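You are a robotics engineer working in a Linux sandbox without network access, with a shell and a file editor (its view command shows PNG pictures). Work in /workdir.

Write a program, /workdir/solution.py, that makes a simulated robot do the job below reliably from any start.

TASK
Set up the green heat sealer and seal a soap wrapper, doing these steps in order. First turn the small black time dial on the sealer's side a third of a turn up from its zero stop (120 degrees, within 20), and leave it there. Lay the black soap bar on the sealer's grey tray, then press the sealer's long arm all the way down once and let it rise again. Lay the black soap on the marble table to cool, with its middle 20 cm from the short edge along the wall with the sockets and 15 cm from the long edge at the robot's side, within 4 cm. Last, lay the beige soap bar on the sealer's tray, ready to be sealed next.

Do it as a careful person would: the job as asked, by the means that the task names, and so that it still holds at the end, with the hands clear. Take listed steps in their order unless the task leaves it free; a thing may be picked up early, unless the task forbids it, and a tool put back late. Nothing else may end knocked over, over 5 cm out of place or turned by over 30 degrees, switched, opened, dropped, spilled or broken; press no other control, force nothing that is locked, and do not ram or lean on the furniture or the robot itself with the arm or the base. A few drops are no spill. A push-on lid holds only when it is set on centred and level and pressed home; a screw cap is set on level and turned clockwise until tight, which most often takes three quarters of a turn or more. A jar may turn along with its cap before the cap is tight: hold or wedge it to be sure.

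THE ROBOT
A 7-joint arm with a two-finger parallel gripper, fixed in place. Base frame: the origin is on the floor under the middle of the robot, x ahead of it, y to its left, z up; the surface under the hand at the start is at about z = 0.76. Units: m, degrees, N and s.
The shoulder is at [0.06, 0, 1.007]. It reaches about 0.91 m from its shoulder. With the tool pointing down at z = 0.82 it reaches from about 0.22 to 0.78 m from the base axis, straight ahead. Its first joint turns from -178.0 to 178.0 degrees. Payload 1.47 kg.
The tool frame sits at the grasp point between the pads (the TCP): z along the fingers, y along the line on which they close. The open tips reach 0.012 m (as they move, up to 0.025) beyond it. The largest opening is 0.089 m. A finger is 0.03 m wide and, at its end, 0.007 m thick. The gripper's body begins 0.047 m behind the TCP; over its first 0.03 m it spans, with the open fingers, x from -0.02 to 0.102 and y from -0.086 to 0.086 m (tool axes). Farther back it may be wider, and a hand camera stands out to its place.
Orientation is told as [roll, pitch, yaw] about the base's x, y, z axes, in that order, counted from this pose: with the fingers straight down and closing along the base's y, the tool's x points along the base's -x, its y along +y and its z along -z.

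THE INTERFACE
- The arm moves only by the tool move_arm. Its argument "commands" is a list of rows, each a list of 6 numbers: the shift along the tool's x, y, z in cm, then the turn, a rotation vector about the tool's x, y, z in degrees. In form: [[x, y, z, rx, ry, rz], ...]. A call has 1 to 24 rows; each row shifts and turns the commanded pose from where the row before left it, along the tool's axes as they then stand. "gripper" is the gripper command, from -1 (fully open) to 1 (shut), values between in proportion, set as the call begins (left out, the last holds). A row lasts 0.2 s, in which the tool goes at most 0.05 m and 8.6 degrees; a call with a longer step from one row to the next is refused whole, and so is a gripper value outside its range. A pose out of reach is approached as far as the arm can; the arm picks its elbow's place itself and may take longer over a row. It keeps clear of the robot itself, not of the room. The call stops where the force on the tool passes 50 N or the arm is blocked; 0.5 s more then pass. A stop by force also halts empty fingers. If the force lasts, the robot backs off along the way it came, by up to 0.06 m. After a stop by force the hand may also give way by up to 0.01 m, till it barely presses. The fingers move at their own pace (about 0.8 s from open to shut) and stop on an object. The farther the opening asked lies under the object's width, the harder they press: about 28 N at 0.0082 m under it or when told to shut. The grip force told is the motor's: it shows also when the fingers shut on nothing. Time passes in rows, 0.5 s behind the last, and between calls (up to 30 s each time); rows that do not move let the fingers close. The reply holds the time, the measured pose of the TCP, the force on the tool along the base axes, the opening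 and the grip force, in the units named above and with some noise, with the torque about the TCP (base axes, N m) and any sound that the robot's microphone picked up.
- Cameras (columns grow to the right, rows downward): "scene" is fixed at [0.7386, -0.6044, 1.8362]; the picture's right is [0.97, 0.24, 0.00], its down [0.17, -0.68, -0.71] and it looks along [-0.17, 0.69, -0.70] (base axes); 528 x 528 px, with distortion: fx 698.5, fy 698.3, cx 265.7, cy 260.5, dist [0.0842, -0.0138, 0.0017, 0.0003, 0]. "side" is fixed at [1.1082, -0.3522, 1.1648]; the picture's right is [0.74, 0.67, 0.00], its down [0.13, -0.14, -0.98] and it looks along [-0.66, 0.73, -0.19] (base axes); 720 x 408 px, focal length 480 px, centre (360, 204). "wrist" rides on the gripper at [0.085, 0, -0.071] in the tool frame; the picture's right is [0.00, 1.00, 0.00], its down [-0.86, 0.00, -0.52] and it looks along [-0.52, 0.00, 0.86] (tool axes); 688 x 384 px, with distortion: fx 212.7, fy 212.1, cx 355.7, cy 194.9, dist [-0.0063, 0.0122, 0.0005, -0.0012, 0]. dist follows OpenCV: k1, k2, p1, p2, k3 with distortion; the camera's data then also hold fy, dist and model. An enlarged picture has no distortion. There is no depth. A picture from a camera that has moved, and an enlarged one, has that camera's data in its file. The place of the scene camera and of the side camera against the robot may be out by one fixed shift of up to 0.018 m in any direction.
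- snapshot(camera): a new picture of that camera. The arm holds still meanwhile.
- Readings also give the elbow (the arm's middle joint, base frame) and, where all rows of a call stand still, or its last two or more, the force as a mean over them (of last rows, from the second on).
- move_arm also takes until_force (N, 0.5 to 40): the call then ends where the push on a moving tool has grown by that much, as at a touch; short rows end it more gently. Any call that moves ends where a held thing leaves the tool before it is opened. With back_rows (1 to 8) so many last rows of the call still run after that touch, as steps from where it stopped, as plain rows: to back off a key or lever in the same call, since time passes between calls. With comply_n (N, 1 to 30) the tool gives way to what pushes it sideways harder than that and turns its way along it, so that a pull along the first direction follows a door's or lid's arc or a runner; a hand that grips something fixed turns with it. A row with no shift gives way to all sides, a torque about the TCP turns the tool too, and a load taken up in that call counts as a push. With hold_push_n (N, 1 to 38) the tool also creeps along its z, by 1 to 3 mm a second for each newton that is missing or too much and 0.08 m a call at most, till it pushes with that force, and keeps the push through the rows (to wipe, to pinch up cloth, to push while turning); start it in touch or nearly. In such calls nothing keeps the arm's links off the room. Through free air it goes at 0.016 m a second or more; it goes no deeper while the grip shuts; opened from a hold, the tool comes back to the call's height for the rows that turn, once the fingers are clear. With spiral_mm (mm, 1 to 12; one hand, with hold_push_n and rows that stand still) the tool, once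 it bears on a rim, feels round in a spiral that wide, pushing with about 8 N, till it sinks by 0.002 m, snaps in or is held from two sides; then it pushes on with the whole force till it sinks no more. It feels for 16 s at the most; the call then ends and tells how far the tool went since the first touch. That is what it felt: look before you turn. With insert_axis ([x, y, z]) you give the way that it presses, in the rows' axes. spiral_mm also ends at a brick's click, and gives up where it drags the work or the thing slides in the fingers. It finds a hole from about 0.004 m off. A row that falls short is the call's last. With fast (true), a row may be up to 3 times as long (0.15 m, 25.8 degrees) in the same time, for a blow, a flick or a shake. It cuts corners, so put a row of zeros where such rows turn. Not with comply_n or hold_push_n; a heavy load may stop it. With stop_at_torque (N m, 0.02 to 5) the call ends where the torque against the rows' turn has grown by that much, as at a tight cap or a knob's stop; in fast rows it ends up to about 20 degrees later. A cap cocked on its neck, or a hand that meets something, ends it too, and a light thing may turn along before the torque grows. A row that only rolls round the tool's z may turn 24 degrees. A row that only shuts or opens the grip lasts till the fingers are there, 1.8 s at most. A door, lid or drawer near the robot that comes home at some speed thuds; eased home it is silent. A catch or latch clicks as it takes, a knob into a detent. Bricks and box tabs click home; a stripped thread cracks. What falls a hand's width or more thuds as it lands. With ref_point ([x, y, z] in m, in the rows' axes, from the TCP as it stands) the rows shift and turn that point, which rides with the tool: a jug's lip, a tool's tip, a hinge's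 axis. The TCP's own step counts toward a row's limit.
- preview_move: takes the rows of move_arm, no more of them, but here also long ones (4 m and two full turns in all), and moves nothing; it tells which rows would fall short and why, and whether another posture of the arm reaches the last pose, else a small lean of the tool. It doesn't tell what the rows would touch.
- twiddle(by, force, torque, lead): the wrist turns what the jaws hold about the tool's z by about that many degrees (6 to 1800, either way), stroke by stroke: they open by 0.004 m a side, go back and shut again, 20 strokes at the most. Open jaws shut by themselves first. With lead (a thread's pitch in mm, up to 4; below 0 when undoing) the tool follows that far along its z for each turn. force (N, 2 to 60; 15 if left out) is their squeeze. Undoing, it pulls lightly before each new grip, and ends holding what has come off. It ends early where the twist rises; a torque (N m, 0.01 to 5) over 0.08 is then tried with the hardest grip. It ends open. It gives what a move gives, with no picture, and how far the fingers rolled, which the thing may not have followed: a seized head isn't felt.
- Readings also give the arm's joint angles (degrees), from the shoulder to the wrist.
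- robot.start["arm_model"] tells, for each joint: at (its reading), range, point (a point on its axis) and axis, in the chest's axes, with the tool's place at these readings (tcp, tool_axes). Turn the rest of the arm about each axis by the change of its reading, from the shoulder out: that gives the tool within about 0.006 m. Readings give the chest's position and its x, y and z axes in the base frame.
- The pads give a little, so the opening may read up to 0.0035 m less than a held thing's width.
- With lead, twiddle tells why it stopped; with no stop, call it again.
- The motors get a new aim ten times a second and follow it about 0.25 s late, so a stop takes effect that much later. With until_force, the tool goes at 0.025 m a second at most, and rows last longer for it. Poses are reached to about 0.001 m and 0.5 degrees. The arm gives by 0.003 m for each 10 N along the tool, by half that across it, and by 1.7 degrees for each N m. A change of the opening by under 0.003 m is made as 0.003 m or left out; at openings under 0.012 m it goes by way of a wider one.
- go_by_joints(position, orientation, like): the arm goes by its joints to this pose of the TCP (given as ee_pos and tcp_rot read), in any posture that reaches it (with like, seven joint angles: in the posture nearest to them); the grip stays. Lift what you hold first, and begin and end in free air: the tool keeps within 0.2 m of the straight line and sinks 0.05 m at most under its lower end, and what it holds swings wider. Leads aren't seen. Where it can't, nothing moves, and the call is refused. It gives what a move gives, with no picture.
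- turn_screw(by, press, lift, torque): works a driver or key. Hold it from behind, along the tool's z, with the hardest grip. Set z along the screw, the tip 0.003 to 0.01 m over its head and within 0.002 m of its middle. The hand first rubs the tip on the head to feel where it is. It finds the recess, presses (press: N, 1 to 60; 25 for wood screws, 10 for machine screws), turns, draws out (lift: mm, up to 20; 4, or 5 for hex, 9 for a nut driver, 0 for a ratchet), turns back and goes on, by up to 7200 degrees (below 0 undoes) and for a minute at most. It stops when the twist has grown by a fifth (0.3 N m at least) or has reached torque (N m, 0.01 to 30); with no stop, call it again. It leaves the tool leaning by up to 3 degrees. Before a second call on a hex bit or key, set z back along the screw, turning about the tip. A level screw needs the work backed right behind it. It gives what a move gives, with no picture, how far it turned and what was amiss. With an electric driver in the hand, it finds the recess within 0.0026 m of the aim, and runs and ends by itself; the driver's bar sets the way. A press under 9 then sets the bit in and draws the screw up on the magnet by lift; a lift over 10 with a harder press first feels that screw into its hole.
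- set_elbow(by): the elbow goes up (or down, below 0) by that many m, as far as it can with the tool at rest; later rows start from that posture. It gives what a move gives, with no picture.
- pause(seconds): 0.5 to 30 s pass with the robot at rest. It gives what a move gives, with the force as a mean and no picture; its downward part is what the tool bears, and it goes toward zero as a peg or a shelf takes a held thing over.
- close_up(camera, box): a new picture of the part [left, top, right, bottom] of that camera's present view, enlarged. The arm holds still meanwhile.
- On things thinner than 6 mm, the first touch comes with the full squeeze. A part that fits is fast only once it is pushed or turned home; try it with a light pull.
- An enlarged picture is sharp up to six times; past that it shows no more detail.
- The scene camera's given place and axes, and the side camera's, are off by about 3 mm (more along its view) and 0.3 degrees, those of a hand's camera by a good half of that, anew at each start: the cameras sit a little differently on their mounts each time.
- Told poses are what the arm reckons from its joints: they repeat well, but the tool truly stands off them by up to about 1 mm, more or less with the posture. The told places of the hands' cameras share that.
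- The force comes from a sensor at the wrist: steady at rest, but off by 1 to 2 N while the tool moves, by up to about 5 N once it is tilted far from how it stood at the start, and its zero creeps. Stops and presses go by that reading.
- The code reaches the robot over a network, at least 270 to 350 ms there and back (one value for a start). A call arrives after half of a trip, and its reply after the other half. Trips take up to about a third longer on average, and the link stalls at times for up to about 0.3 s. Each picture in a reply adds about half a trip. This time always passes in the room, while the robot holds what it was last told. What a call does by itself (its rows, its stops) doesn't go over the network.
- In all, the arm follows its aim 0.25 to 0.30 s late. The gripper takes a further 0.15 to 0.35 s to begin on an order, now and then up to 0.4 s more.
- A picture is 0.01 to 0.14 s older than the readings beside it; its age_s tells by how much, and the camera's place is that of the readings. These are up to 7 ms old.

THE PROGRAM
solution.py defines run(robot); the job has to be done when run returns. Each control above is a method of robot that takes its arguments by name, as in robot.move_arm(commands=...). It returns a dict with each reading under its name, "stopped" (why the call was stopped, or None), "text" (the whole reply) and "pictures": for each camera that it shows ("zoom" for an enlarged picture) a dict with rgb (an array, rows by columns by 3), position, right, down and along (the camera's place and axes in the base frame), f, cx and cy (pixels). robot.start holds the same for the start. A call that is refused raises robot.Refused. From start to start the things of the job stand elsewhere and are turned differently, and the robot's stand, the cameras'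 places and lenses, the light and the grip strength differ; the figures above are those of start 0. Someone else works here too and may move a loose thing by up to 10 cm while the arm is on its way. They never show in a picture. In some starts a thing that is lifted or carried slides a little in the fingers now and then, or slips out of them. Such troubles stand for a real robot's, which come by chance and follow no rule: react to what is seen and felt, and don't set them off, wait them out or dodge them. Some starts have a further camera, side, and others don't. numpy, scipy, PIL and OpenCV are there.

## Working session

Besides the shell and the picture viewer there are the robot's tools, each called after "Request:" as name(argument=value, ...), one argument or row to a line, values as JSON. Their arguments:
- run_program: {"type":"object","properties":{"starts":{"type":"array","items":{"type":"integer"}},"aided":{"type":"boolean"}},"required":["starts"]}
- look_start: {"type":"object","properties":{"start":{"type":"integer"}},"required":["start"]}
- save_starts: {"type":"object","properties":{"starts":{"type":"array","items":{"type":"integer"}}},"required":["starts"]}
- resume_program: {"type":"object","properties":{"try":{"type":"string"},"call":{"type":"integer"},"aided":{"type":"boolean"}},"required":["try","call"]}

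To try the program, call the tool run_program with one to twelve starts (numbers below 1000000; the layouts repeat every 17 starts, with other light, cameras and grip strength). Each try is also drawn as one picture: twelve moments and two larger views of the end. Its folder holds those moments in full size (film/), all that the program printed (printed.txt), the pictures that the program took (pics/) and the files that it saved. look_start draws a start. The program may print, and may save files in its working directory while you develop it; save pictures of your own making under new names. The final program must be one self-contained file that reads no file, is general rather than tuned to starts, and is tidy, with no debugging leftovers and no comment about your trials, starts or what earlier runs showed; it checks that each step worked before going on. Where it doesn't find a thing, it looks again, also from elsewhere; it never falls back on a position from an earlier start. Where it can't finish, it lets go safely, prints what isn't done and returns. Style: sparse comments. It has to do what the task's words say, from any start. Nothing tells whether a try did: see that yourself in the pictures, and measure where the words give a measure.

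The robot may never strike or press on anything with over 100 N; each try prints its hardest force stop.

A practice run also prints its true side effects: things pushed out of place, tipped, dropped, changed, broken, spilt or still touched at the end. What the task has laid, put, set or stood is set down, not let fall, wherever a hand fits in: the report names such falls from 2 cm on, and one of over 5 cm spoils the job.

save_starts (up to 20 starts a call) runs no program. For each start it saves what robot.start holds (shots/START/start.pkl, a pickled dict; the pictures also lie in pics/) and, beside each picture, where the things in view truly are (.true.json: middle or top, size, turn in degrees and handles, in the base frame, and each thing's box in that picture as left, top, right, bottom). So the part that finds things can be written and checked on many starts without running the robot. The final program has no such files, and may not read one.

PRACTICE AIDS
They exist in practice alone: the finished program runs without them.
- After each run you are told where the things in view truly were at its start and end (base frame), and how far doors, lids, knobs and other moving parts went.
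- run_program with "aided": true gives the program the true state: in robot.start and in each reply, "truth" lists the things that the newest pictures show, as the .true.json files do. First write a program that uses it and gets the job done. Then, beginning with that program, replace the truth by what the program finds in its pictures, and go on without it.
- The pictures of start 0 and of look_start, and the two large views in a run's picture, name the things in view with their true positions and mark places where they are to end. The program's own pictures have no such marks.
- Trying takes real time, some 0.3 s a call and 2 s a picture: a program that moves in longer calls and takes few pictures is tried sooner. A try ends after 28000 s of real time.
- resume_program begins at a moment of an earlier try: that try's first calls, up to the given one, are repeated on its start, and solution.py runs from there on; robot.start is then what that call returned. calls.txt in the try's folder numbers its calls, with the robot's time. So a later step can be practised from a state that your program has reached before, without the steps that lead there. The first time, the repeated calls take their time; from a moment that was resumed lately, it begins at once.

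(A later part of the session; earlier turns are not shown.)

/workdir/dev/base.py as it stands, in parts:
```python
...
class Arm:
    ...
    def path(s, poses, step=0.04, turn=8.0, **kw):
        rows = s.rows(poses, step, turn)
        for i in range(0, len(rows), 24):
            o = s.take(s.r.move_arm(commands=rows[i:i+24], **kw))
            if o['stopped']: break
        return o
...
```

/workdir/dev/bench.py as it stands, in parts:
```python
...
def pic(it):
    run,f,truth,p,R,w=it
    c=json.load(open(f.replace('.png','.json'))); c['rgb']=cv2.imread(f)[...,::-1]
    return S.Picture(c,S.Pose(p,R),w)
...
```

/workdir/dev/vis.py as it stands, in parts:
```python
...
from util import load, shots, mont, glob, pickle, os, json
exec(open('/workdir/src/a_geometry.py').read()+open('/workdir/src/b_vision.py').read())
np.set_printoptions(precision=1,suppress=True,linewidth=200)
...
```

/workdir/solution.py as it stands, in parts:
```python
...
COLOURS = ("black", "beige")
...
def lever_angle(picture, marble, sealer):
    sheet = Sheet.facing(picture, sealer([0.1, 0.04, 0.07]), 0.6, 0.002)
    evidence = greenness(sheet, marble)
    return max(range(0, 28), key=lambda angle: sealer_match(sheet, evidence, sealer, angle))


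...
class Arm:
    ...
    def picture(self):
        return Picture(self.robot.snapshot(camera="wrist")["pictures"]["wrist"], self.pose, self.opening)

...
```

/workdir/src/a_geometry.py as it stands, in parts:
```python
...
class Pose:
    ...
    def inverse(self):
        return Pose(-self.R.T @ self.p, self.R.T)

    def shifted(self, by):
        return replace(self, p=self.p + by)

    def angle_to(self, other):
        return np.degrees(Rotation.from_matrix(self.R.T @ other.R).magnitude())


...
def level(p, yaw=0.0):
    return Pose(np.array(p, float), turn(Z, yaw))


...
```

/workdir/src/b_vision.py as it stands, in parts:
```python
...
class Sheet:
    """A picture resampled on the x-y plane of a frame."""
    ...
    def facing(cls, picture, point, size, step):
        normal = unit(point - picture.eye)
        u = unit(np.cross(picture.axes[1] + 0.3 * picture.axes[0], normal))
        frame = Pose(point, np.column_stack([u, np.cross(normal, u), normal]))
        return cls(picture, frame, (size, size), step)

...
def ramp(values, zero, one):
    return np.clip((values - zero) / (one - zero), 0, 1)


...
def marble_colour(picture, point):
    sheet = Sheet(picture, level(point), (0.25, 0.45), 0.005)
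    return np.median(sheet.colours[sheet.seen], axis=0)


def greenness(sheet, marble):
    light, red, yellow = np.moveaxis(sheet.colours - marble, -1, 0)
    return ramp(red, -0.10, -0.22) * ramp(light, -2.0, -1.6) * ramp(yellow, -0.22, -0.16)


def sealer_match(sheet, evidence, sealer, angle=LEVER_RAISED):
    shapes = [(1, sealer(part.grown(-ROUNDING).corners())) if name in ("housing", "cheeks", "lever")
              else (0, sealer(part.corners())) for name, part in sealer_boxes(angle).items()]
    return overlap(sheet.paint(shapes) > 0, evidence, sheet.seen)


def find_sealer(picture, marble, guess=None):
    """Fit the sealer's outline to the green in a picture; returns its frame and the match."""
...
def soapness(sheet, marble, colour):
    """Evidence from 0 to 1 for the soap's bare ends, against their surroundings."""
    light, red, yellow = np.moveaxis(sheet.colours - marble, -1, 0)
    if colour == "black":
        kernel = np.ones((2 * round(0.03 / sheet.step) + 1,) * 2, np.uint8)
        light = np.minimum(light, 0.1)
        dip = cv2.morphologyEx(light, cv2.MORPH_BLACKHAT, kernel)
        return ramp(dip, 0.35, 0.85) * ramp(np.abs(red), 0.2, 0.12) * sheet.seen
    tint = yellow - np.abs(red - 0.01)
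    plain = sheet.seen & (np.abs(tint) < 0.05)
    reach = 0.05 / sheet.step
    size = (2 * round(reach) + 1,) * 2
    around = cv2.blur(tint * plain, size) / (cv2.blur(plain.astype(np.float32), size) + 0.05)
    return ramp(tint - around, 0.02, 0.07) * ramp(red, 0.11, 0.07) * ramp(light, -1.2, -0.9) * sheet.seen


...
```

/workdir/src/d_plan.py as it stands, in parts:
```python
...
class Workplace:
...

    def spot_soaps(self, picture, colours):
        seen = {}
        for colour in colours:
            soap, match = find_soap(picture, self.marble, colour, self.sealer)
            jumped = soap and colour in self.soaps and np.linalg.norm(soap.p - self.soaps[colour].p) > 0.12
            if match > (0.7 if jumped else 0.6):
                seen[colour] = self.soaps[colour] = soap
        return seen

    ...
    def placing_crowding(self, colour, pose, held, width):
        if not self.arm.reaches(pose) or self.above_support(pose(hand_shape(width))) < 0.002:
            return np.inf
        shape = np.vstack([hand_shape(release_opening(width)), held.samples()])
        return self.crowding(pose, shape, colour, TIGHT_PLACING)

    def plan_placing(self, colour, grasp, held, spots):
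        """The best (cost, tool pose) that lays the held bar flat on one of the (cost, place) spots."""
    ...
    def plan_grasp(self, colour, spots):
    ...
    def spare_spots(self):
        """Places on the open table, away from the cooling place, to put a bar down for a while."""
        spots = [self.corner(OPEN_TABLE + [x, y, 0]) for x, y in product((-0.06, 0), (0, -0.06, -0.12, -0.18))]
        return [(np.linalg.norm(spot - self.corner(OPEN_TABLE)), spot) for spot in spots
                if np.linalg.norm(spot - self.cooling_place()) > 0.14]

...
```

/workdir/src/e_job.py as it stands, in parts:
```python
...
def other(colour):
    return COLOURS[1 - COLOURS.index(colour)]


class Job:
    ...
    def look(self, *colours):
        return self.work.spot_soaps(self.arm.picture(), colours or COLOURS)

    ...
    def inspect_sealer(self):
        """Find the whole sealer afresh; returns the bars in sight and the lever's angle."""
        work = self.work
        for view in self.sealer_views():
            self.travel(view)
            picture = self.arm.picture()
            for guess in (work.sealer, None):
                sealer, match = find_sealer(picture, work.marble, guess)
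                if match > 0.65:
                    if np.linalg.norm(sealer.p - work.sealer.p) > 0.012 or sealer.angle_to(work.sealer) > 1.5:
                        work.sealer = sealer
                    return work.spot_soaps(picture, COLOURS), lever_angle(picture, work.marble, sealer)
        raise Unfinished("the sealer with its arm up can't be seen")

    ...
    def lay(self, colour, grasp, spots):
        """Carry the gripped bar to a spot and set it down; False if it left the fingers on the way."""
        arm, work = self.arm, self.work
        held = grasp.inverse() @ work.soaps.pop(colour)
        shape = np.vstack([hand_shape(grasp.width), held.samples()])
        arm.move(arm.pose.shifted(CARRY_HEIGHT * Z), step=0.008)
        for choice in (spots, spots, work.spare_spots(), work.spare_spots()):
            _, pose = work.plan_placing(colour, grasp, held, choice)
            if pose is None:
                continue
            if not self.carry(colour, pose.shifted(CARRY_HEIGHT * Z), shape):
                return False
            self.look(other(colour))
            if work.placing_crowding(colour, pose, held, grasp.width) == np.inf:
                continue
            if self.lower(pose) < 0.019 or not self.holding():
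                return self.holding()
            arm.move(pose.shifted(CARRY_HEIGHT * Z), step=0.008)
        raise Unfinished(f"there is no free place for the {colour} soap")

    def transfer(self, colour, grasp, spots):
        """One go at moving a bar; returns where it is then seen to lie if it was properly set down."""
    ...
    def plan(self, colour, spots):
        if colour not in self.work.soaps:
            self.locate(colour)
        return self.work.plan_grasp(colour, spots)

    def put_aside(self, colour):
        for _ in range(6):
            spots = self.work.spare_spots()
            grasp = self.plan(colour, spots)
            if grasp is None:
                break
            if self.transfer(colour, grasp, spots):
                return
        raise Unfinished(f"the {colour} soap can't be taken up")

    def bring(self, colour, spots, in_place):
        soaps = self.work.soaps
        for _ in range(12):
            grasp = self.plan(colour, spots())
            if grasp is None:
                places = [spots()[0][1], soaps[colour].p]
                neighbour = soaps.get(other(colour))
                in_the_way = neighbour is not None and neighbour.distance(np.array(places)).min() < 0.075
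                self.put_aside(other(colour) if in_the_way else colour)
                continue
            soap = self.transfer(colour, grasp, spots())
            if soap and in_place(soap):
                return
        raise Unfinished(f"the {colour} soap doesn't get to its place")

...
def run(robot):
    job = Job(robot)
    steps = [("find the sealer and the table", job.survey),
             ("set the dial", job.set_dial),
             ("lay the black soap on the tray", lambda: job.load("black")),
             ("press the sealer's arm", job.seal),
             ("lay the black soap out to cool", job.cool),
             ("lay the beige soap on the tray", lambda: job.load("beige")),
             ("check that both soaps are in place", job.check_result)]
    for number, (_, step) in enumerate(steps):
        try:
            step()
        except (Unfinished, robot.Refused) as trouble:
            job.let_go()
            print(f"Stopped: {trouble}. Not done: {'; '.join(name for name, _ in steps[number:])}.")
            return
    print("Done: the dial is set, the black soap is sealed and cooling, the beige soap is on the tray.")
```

View /workdir/dev/m1.png

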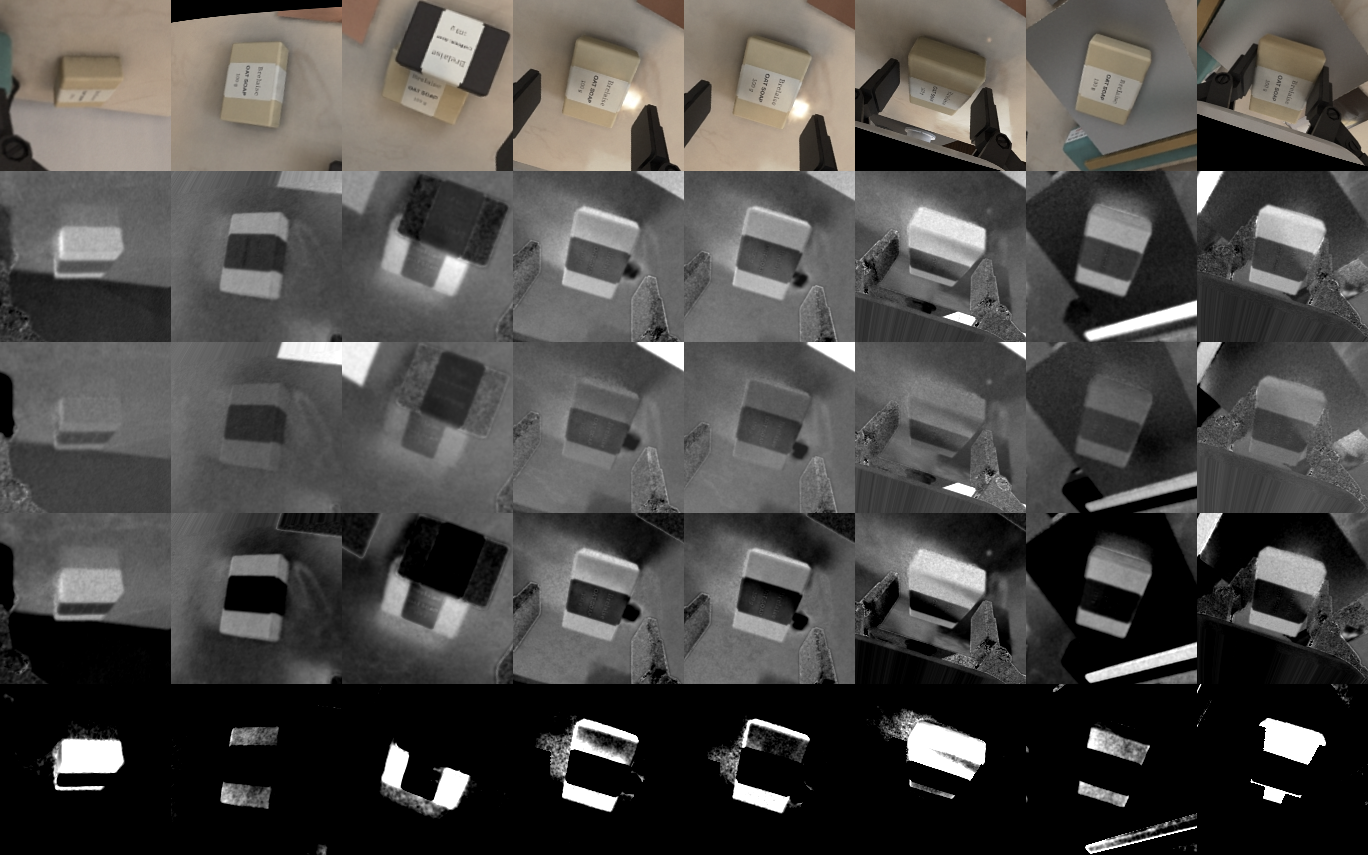

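```bash
cd /workdir && mk(){ cat > dev/var_$1.py <<EOF
_old=soapness
def soapness(sheet, marble, colour):
    if colour == "black": return _old(sheet, marble, colour)
    light, red, yellow = np.moveaxis(sheet.colours - marble, -1, 0)
    tint = $2
    plain = sheet.seen & (np.abs(tint) < 0.05) & (np.abs(red) < 0.11)
    reach = 0.05 / sheet.step
    size = (2 * round(reach) + 1,) * 2
    around = cv2.blur(tint * plain, size) / (cv2.blur(plain.astype(np.float32), size) + 0.05)
    return ramp(tint - around, $3) * ramp(np.abs(red), 0.11, 0.07) * ramp(light, -1.2, -0.9) * sheet.seen
EOF
echo "== $2 ; $3"; python dev/bench.py beige $1 dev/var_$1.py | sed 's/np.float64//g' | cut -c1-900; }; mk a "yellow - red" "0.03, 0.08"; mk b "yellow - np.maximum(red, 0)" "0.025, 0.075"; mk c "yellow - np.maximum(red, 0.4*red)" "0.03, 0.08"
```

```text
== yellow - red ; 0.03, 0.08
table near 98 found 92 match pct5/25/50 [0.51 0.74 0.76] err mm 50/95/max [2.  4.1 5.8] yaw [0.4 2.1 7.1]
table far 60 found 60 match pct5/25/50 [0.64 0.69 0.72] err mm 50/95/max [2.6 6.  8.2] yaw [0.5 1.8 3.8]
tray 129 found 128 match pct5/25/50 [0.73 0.77 0.78] err mm 50/95/max [1.3 3.3 4.9] yaw [0.4 1.4 2.1]
false [('009_start3/133', 0.75, (0.026), (0.67)), ('009_start3/198', 0.82, (0.019), (0.72)), ('009_start3/237', 0.82, (0.02), (0.69)), ('009_start3/256', 0.81, (0.02), (0.7)), ('009_start3/275', 0.72, (0.027), (0.69)), ('009_start4/126', 0.63, (0.022), (0.56)), ('009_start6/171', 0.62, (0.026), (0.56)), ('009_start6/191', 0.66, (0.021), (0.53)), ('010_start12/119', 0.62, (0.029), (0.62)), ('010_start13/126', 0.6, (0.019), (0.42)), ('010_start2/122', 0.6, (0.023), (0.61)), ('011_start8/271', 0.59, (0.017), (0.61))]
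missed [('009_start3/013', 0.0, (0.27)), ('009_start3/039', 0.0, (0.27)), ('009_start4/139', 0.39, (0.44)), ('009_start5/075', 0.6, (0.25)), ('010_start3/013', 0.0, (0.27)), ('010_start3/039', 0.0, (0.27)), ('011_start5/145', 0.0, (0.12))]
== yellow - np.maximum(red, 0) ; 0.025, 0.075
table near 98 found 93 match pct5/25/50 [0.53 0.78 0.81] err mm 50/95/max [ 2.1  5.3 17.5] yaw [0.4 2.4 7.8]
table far 60 found 58 match pct5/25/50 [0.72 0.79 0.8 ] err mm 50/95/max [2.6 6.3 9.4] yaw [0.5 1.6 5.5]
tray 129 found 129 match pct5/25/50 [0.79 0.81 0.82] err mm 50/95/max [1.2 3.2 4.8] yaw [0.3 1.1 1.4]
false [('009_start3/133', 0.76, (0.026), (0.67)), ('009_start3/198', 0.81, (0.019), (0.72)), ('009_start3/237', 0.81, (0.02), (0.69)), ('009_start3/256', 0.8, (0.02), (0.7)), ('009_start3/275', 0.76, (0.027), (0.69)), ('009_start5/075', 0.63, (0.017), (1.0)), ('009_start6/171', 0.66, (0.026), (0.56)), ('010_start13/126', 0.66, (0.039), (0.42)), ('010_start2/122', 0.64, (0.024), (0.61))]
missed [('009_start3/010', 0.0, (0.33)), ('009_start3/013', 0.0, (0.27)), ('009_start3/039', 0.0, (0.27)), ('010_start3/010', 0.0, (0.33)), ('010_start3/013', 0.0, (0.27)), ('010_start3/039', 0.0, (0.27)), ('011_start5/145', 0.0, (0.12))]
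== yellow - np.maximum(red, 0.4*red) ; 0.03, 0.08
table near 98 found 93 match pct5/25/50 [0.52 0.78 0.8 ] err mm 50/95/max [2.  4.3 9.6] yaw [0.4 1.5 7.6]
table far 60 found 58 match pct5/25/50 [0.68 0.75 0.77] err mm 50/95/max [2.6 5.9 6.5] yaw [0.7 1.8 1.9]
tray 129 found 128 match pct5/25/50 [0.78 0.8  0.81] err mm 50/95/max [1.2 3.2 4.6] yaw [0.3 1.1 1.6]
false [('009_start3/133', 0.76, (0.026), (0.67)), ('009_start3/198', 0.82, (0.019), (0.72)), ('009_start3/231', 0.78, (0.013), (0.69)), ('009_start3/237', 0.82, (0.02), (0.69)), ('009_start3/256', 0.81, (0.02), (0.7)), ('009_start3/275', 0.75, (0.027), (0.69)), ('009_start6/171', 0.64, (0.026), (0.56)), ('009_start6/251', 0.67, (0.022), (0.52)), ('009_start6/289', 0.69, (0.021), (0.53)), ('010_start13/126', 0.67, (0.039), (0.42)), ('010_start2/122', 0.6, (0.019), (0.61)), ('011_start16/006', 0.52, (0.024), (0.67))]
missed [('009_start3/010', 0.0, (0.33)), ('009_start3/013', 0.0, (0.27)), ('009_start3/039', 0.0, (0.27)), ('009_start4/139', 0.48, (0.44)), ('010_start3/010', 0.0, (0.33)), ('010_start3/013', 0.0, (0.27)), ('010_start3/039', 0.0, (0.27)), ('011_start5/145', 0.0, (0.12))]
```

```bash
cd /workdir && python - <<'EOF'
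p='src/b_vision.py'; s=open(p).read()
s=s.replace('''    tint = yellow - np.abs(red - 0.01)
    plain = sheet.seen & (np.abs(tint) < 0.05)
''','''    tint = yellow - np.maximum(red, 0)
    plain = sheet.seen & (np.abs(tint) < 0.05) & (np.abs(red) < 0.11)
''')
s=s.replace("ramp(tint - around, 0.02, 0.07) * ramp(red, 0.11, 0.07) * ramp(light, -1.2, -0.9) * sheet.seen","ramp(tint - around, 0.025, 0.075) * ramp(np.abs(red), 0.11, 0.07) * ramp(light, -1.2, -0.9) * sheet.seen")
open(p,'w').write(s)
EOF
cat > dev/v3.py <<'EOF'
import sys; sys.path.insert(0,'/workdir/dev'); sys.argv=['x','beige','x']
from bench import *
ims=[]
for run in sorted({i[0] for i in items if '/01' in i[0]}):
    its=[i for i in items if i[0]==run]; marble=S.marble_colour(pic(its[0]),[0.42,0.03,0.76])
    sealer=S.level([t for t in its[0][2] if t['name']=='sealer time dial'][0]['pivot']); out=[]
    for it in its:
        loc=sealer.inverse()(it[3])
        if 0.05<it[5]<0.06 and np.hypot(loc[0]-0.13,loc[1]+0.06)<0.04:
            P=pic(it); s,m=S.find_sealer(P,marble,sealer)
            sh=S.Sheet.facing(P,sealer([0.09,0.04,0.05]),0.6,0.002); ev=S.greenness(sh,marble)
            m0=S.sealer_match(sh,ev,sealer); off=[S.sealer_match(sh,ev,sealer.shifted(np.array(d))) for d in ([.04,0,0],[-.04,0,0],[0,.04,0],[0,-.04,0])]
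            out.append('fit %.2f e%.0f a%.1f | true %.2f off %.2f area %.0f'%(m,1000*np.linalg.norm(s.p-sealer.p),s.angle_to(sealer),m0,max(off),ev[sh.seen].sum()*4/100))
            ims.append(cv2.resize(cv2.imread(it[1]),None,fx=.4,fy=.4))
    print(run[14:],' ;; '.join(out))
ims=ims[:20]; cv2.imwrite('/workdir/dev/m1.png',np.vstack([np.hstack(ims[k:k+5]) for k in range(0,len(ims)//5*5,5)]))
EOF
python dev/v3.py
```

```text
010_start12 fit 0.84 e4 a0.0 | true 0.81 off 0.42 area 101 ;; fit 0.83 e3 a0.1 | true 0.74 off 0.41 area 100
010_start13 fit 0.87 e1 a0.0 | true 0.86 off 0.46 area 137 ;; fit 0.87 e2 a0.7 | true 0.83 off 0.46 area 164
010_start2 fit 0.87 e2 a0.1 | true 0.83 off 0.44 area 209 ;; fit 0.87 e4 a0.3 | true 0.81 off 0.47 area 152
010_start3 fit 0.85 e2 a0.4 | true 0.85 off 0.44 area 200 ;; fit 0.81 e2 a0.2 | true 0.78 off 0.45 area 80
010_start6 fit 0.84 e4 a0.6 | true 0.82 off 0.44 area 192 ;; fit 0.85 e3 a0.3 | true 0.83 off 0.44 area 188
010_start7 fit 0.87 e3 a0.5 | true 0.84 off 0.44 area 203 ;; fit 0.88 e7 a1.0 | true 0.78 off 0.37 area 138
011_start10 fit 0.85 e3 a0.2 | true 0.83 off 0.49 area 188 ;; fit 0.85 e3 a0.1 | true 0.83 off 0.48 area 184
011_start11 fit 0.84 e2 a0.0 | true 0.83 off 0.43 area 204
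011_start14 fit 0.86 e3 a0.0 | true 0.74 off 0.43 area 204 ;; fit 0.84 e4 a0.2 | true 0.71 off 0.46 area 182
011_start15 fit 0.84 e1 a0.1 | true 0.83 off 0.46 area 185 ;; fit 0.84 e2 a0.2 | true 0.82 off 0.45 area 184
011_start16 fit 0.86 e0 a0.3 | true 0.85 off 0.45 area 214 ;; fit 0.87 e1 a0.4 | true 0.84 off 0.45 area 213
011_start5 fit 0.80 e3 a0.3 | true 0.77 off 0.44 area 78 ;; fit 0.76 e3 a2.2 | true 0.71 off 0.35 area 92
011_start8 fit 0.79 e3 a0.8 | true 0.76 off 0.45 area 183 ;; fit 0.78 e2 a0.6 | true 0.76 off 0.45 area 185
011_start9 fit 0.84 e4 a0.5 | true 0.80 off 0.44 area 184 ;; fit 0.84 e4 a0.3 | true 0.79 off 0.44 area 185
```

View /workdir/dev/m1.png

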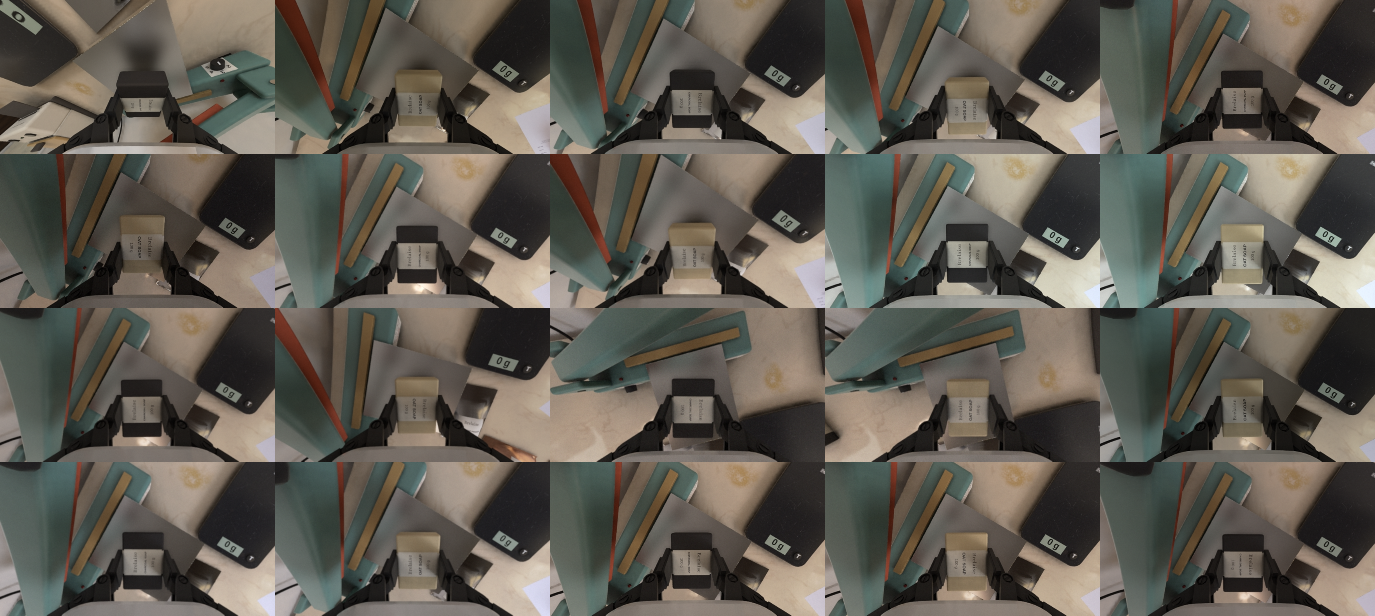

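```bash
cd /workdir && python - <<'EOF'
def sub(p, pairs):
    s=open(p).read()
    for a,b in pairs:
        assert s.count(a)==1,(p,a,s.count(a))
        s=s.replace(a,b)
    open(p,'w').write(s)
sub('src/d_plan.py',[('''    def spot_soaps(self, picture, colours):
''','''    def spot_sealer(self, picture):
        """The sealer as this picture shows it, or None; it replaces the known one if that has been moved."""
        for guess in (self.sealer, None):
            sealer, match = find_sealer(picture, self.marble, guess)
            if match > 0.65:
                if np.linalg.norm(sealer.p - self.sealer.p) > 0.012 or sealer.angle_to(self.sealer) > 2.5:
                    self.sealer = sealer
                return sealer
        return None

    def spot_soaps(self, picture, colours):
''')])
sub('src/e_job.py',[('''            for guess in (work.sealer, None):
                sealer, match = find_sealer(picture, work.marble, guess)
                if match > 0.65:
                    if np.linalg.norm(sealer.p - work.sealer.p) > 0.012 or sealer.angle_to(work.sealer) > 1.5:
                        work.sealer = sealer
                    return work.spot_soaps(picture, COLOURS), lever_angle(picture, work.marble, sealer)
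''','''            sealer = work.spot_sealer(picture)
            if sealer:
                return work.spot_soaps(picture, COLOURS), lever_angle(picture, work.marble, sealer)
'''),
('''        for choice in (spots, spots, work.spare_spots(), work.spare_spots()):
            _, pose = work.plan_placing(colour, grasp, held, choice)
''','''        for choice in (spots, spots, work.spare_spots, work.spare_spots):
            _, pose = work.plan_placing(colour, grasp, held, choice())
'''),
('''            self.look(other(colour))
            if work.placing_crowding(colour, pose, held, grasp.width) == np.inf:
                continue
''','''            picture, sealer = arm.picture(), work.sealer
            if choice == work.tray_spots:
                work.spot_sealer(picture)
            work.spot_soaps(picture, [other(colour)])
            if work.sealer is not sealer or work.placing_crowding(colour, pose, held, grasp.width) == np.inf:
                continue
'''),
("return self.work.plan_grasp(colour, spots)","return self.work.plan_grasp(colour, spots())"),
('''        for _ in range(6):
            spots = self.work.spare_spots()
            grasp = self.plan(colour, spots)
            if grasp is None:
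                break
            if self.transfer(colour, grasp, spots):
''','''        for _ in range(6):
            grasp = self.plan(colour, self.work.spare_spots)
            if grasp is None:
                break
            if self.transfer(colour, grasp, self.work.spare_spots):
'''),
("grasp = self.plan(colour, spots())","grasp = self.plan(colour, spots)"),
("soap = self.transfer(colour, grasp, spots())","soap = self.transfer(colour, grasp, spots)"),
("except (Unfinished, robot.Refused) as trouble:","except Exception as trouble:"),
])
EOF
cat > build.sh <<'EOF'
#!/bin/sh
cd /workdir && python - "$@" <<'PY'
import glob, sys
parts = [open(f).read().strip('\n') for f in sorted(glob.glob('src/*.py')) + sys.argv[1:]]
open('solution.py', 'w').write('\n\n\n'.join(parts) + '\n')
PY
python -m py_compile solution.py && wc -l solution.py
EOF
./build.sh && python - <<'EOF'
import ast,re,collections
s=open('/workdir/solution.py').read(); t=ast.parse(s)
words=collections.Counter(re.findall(r'[A-Za-z_]\w*',s))
names=set()
for n in ast.walk(t):
    if isinstance(n,(ast.FunctionDef,ast.ClassDef)): names.add(n.name)
    if isinstance(n,ast.Name) and isinstance(n.ctx,ast.Store): names.add(n.id)
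    if isinstance(n,ast.Attribute) and isinstance(n.ctx,ast.Store): names.add(n.attr)
    if isinstance(n,ast.alias): names.add(n.asname or n.name)
print('used once:',[n for n in names if words[n]<2])
# unused locals
for f in ast.walk(t):
    if isinstance(f,ast.FunctionDef):
        st={n.id for n in ast.walk(f) if isinstance(n,ast.Name) and isinstance(n.ctx,ast.Store)}|{a.arg for a in f.args.args}
        ld={n.id for n in ast.walk(f) if isinstance(n,ast.Name) and isinstance(n.ctx,ast.Load)}
        if st-ld-{'_','self'}: print(f.name,st-ld-{'_','self'})
print(max(map(len,s.splitlines())), '\n\n\n\n' in s)
EOF
grep -n -E "_DBG|print|truth|open\(" solution.py
```

```text
1248 solution.py
used once: ['run', '__call__', '__matmul__']
118 False
447:    # Bare marble between two dark things looks like the band, but has no print on it.
449:    printed = ramp(np.percentile(ink, 85), 0.012, 0.028) if ink.size else 0.0
450:    return match * ramp(contrast, 0.3, 0.6) * (0.7 + 0.3 * printed)
1246:            print(f"Stopped: {trouble}. Not done: {'; '.join(name for name, _ in steps[number:])}.")
1248:    print("Done: the dial is set, the black soap is sealed and cooling, the beige soap is on the tray.")
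```

```bash
cd /workdir && cp solution.py dev/solution_clean_v1.py && ./build.sh dev/hooks.py && cat dev/brief.py
```

```text
1299 solution.py
"""Short account of runs: steps, stops, lost holds."""
import sys,glob,re
for d in sorted(glob.glob('/workdir/runs/%s_start*'%sys.argv[1]),key=lambda s:int(s.split('start')[-1])):
    try: L=open(d+'/dev.log').read().split('\n')
    except Exception: continue
    out=[]
    for l in L:
        s=l.strip()
        if s.startswith('< read_dial') : v=s.split()[-1]; out.append('d%d'%float(v))
        elif s.startswith('> turn_dial'): out.append('T')
        elif s.startswith('> pick'): out.append('pick-'+s.split()[2][:2])
        elif s.startswith('< pick'): out.append('ok')
        elif s.startswith('< lay'): out.append('laid' if s.endswith('True') else 'LOST')
        elif s.startswith('< lower'): out.append('low%.0f'%(1000*float(s.split()[-1])))
        elif s.startswith('> put_aside'): out.append('ASIDE-'+s.split()[2][:2])
        elif s.startswith('> locate'): out.append('loc-'+s.split()[2][:2])
        elif s.startswith('> touch_handle'): out.append('seal')
        elif s.startswith('> inspect_sealer'): out.append('i')
        elif ' go_by' in s: out.append('J')
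        elif s.startswith('Traceback'): out.append('TRACEBACK')
        if s.startswith('#') and ('stopped' in s or 'short' in s) and 'as much as was asked' not in s: out.append('[%s %s]'%(s.split()[0],s.split(']')[-1].strip()[:70]))
        elif s.startswith('#') and 'thud' in s: out.append('thud'+s.split()[0])
    print(d.split('/')[-1],' '.join(out))
```

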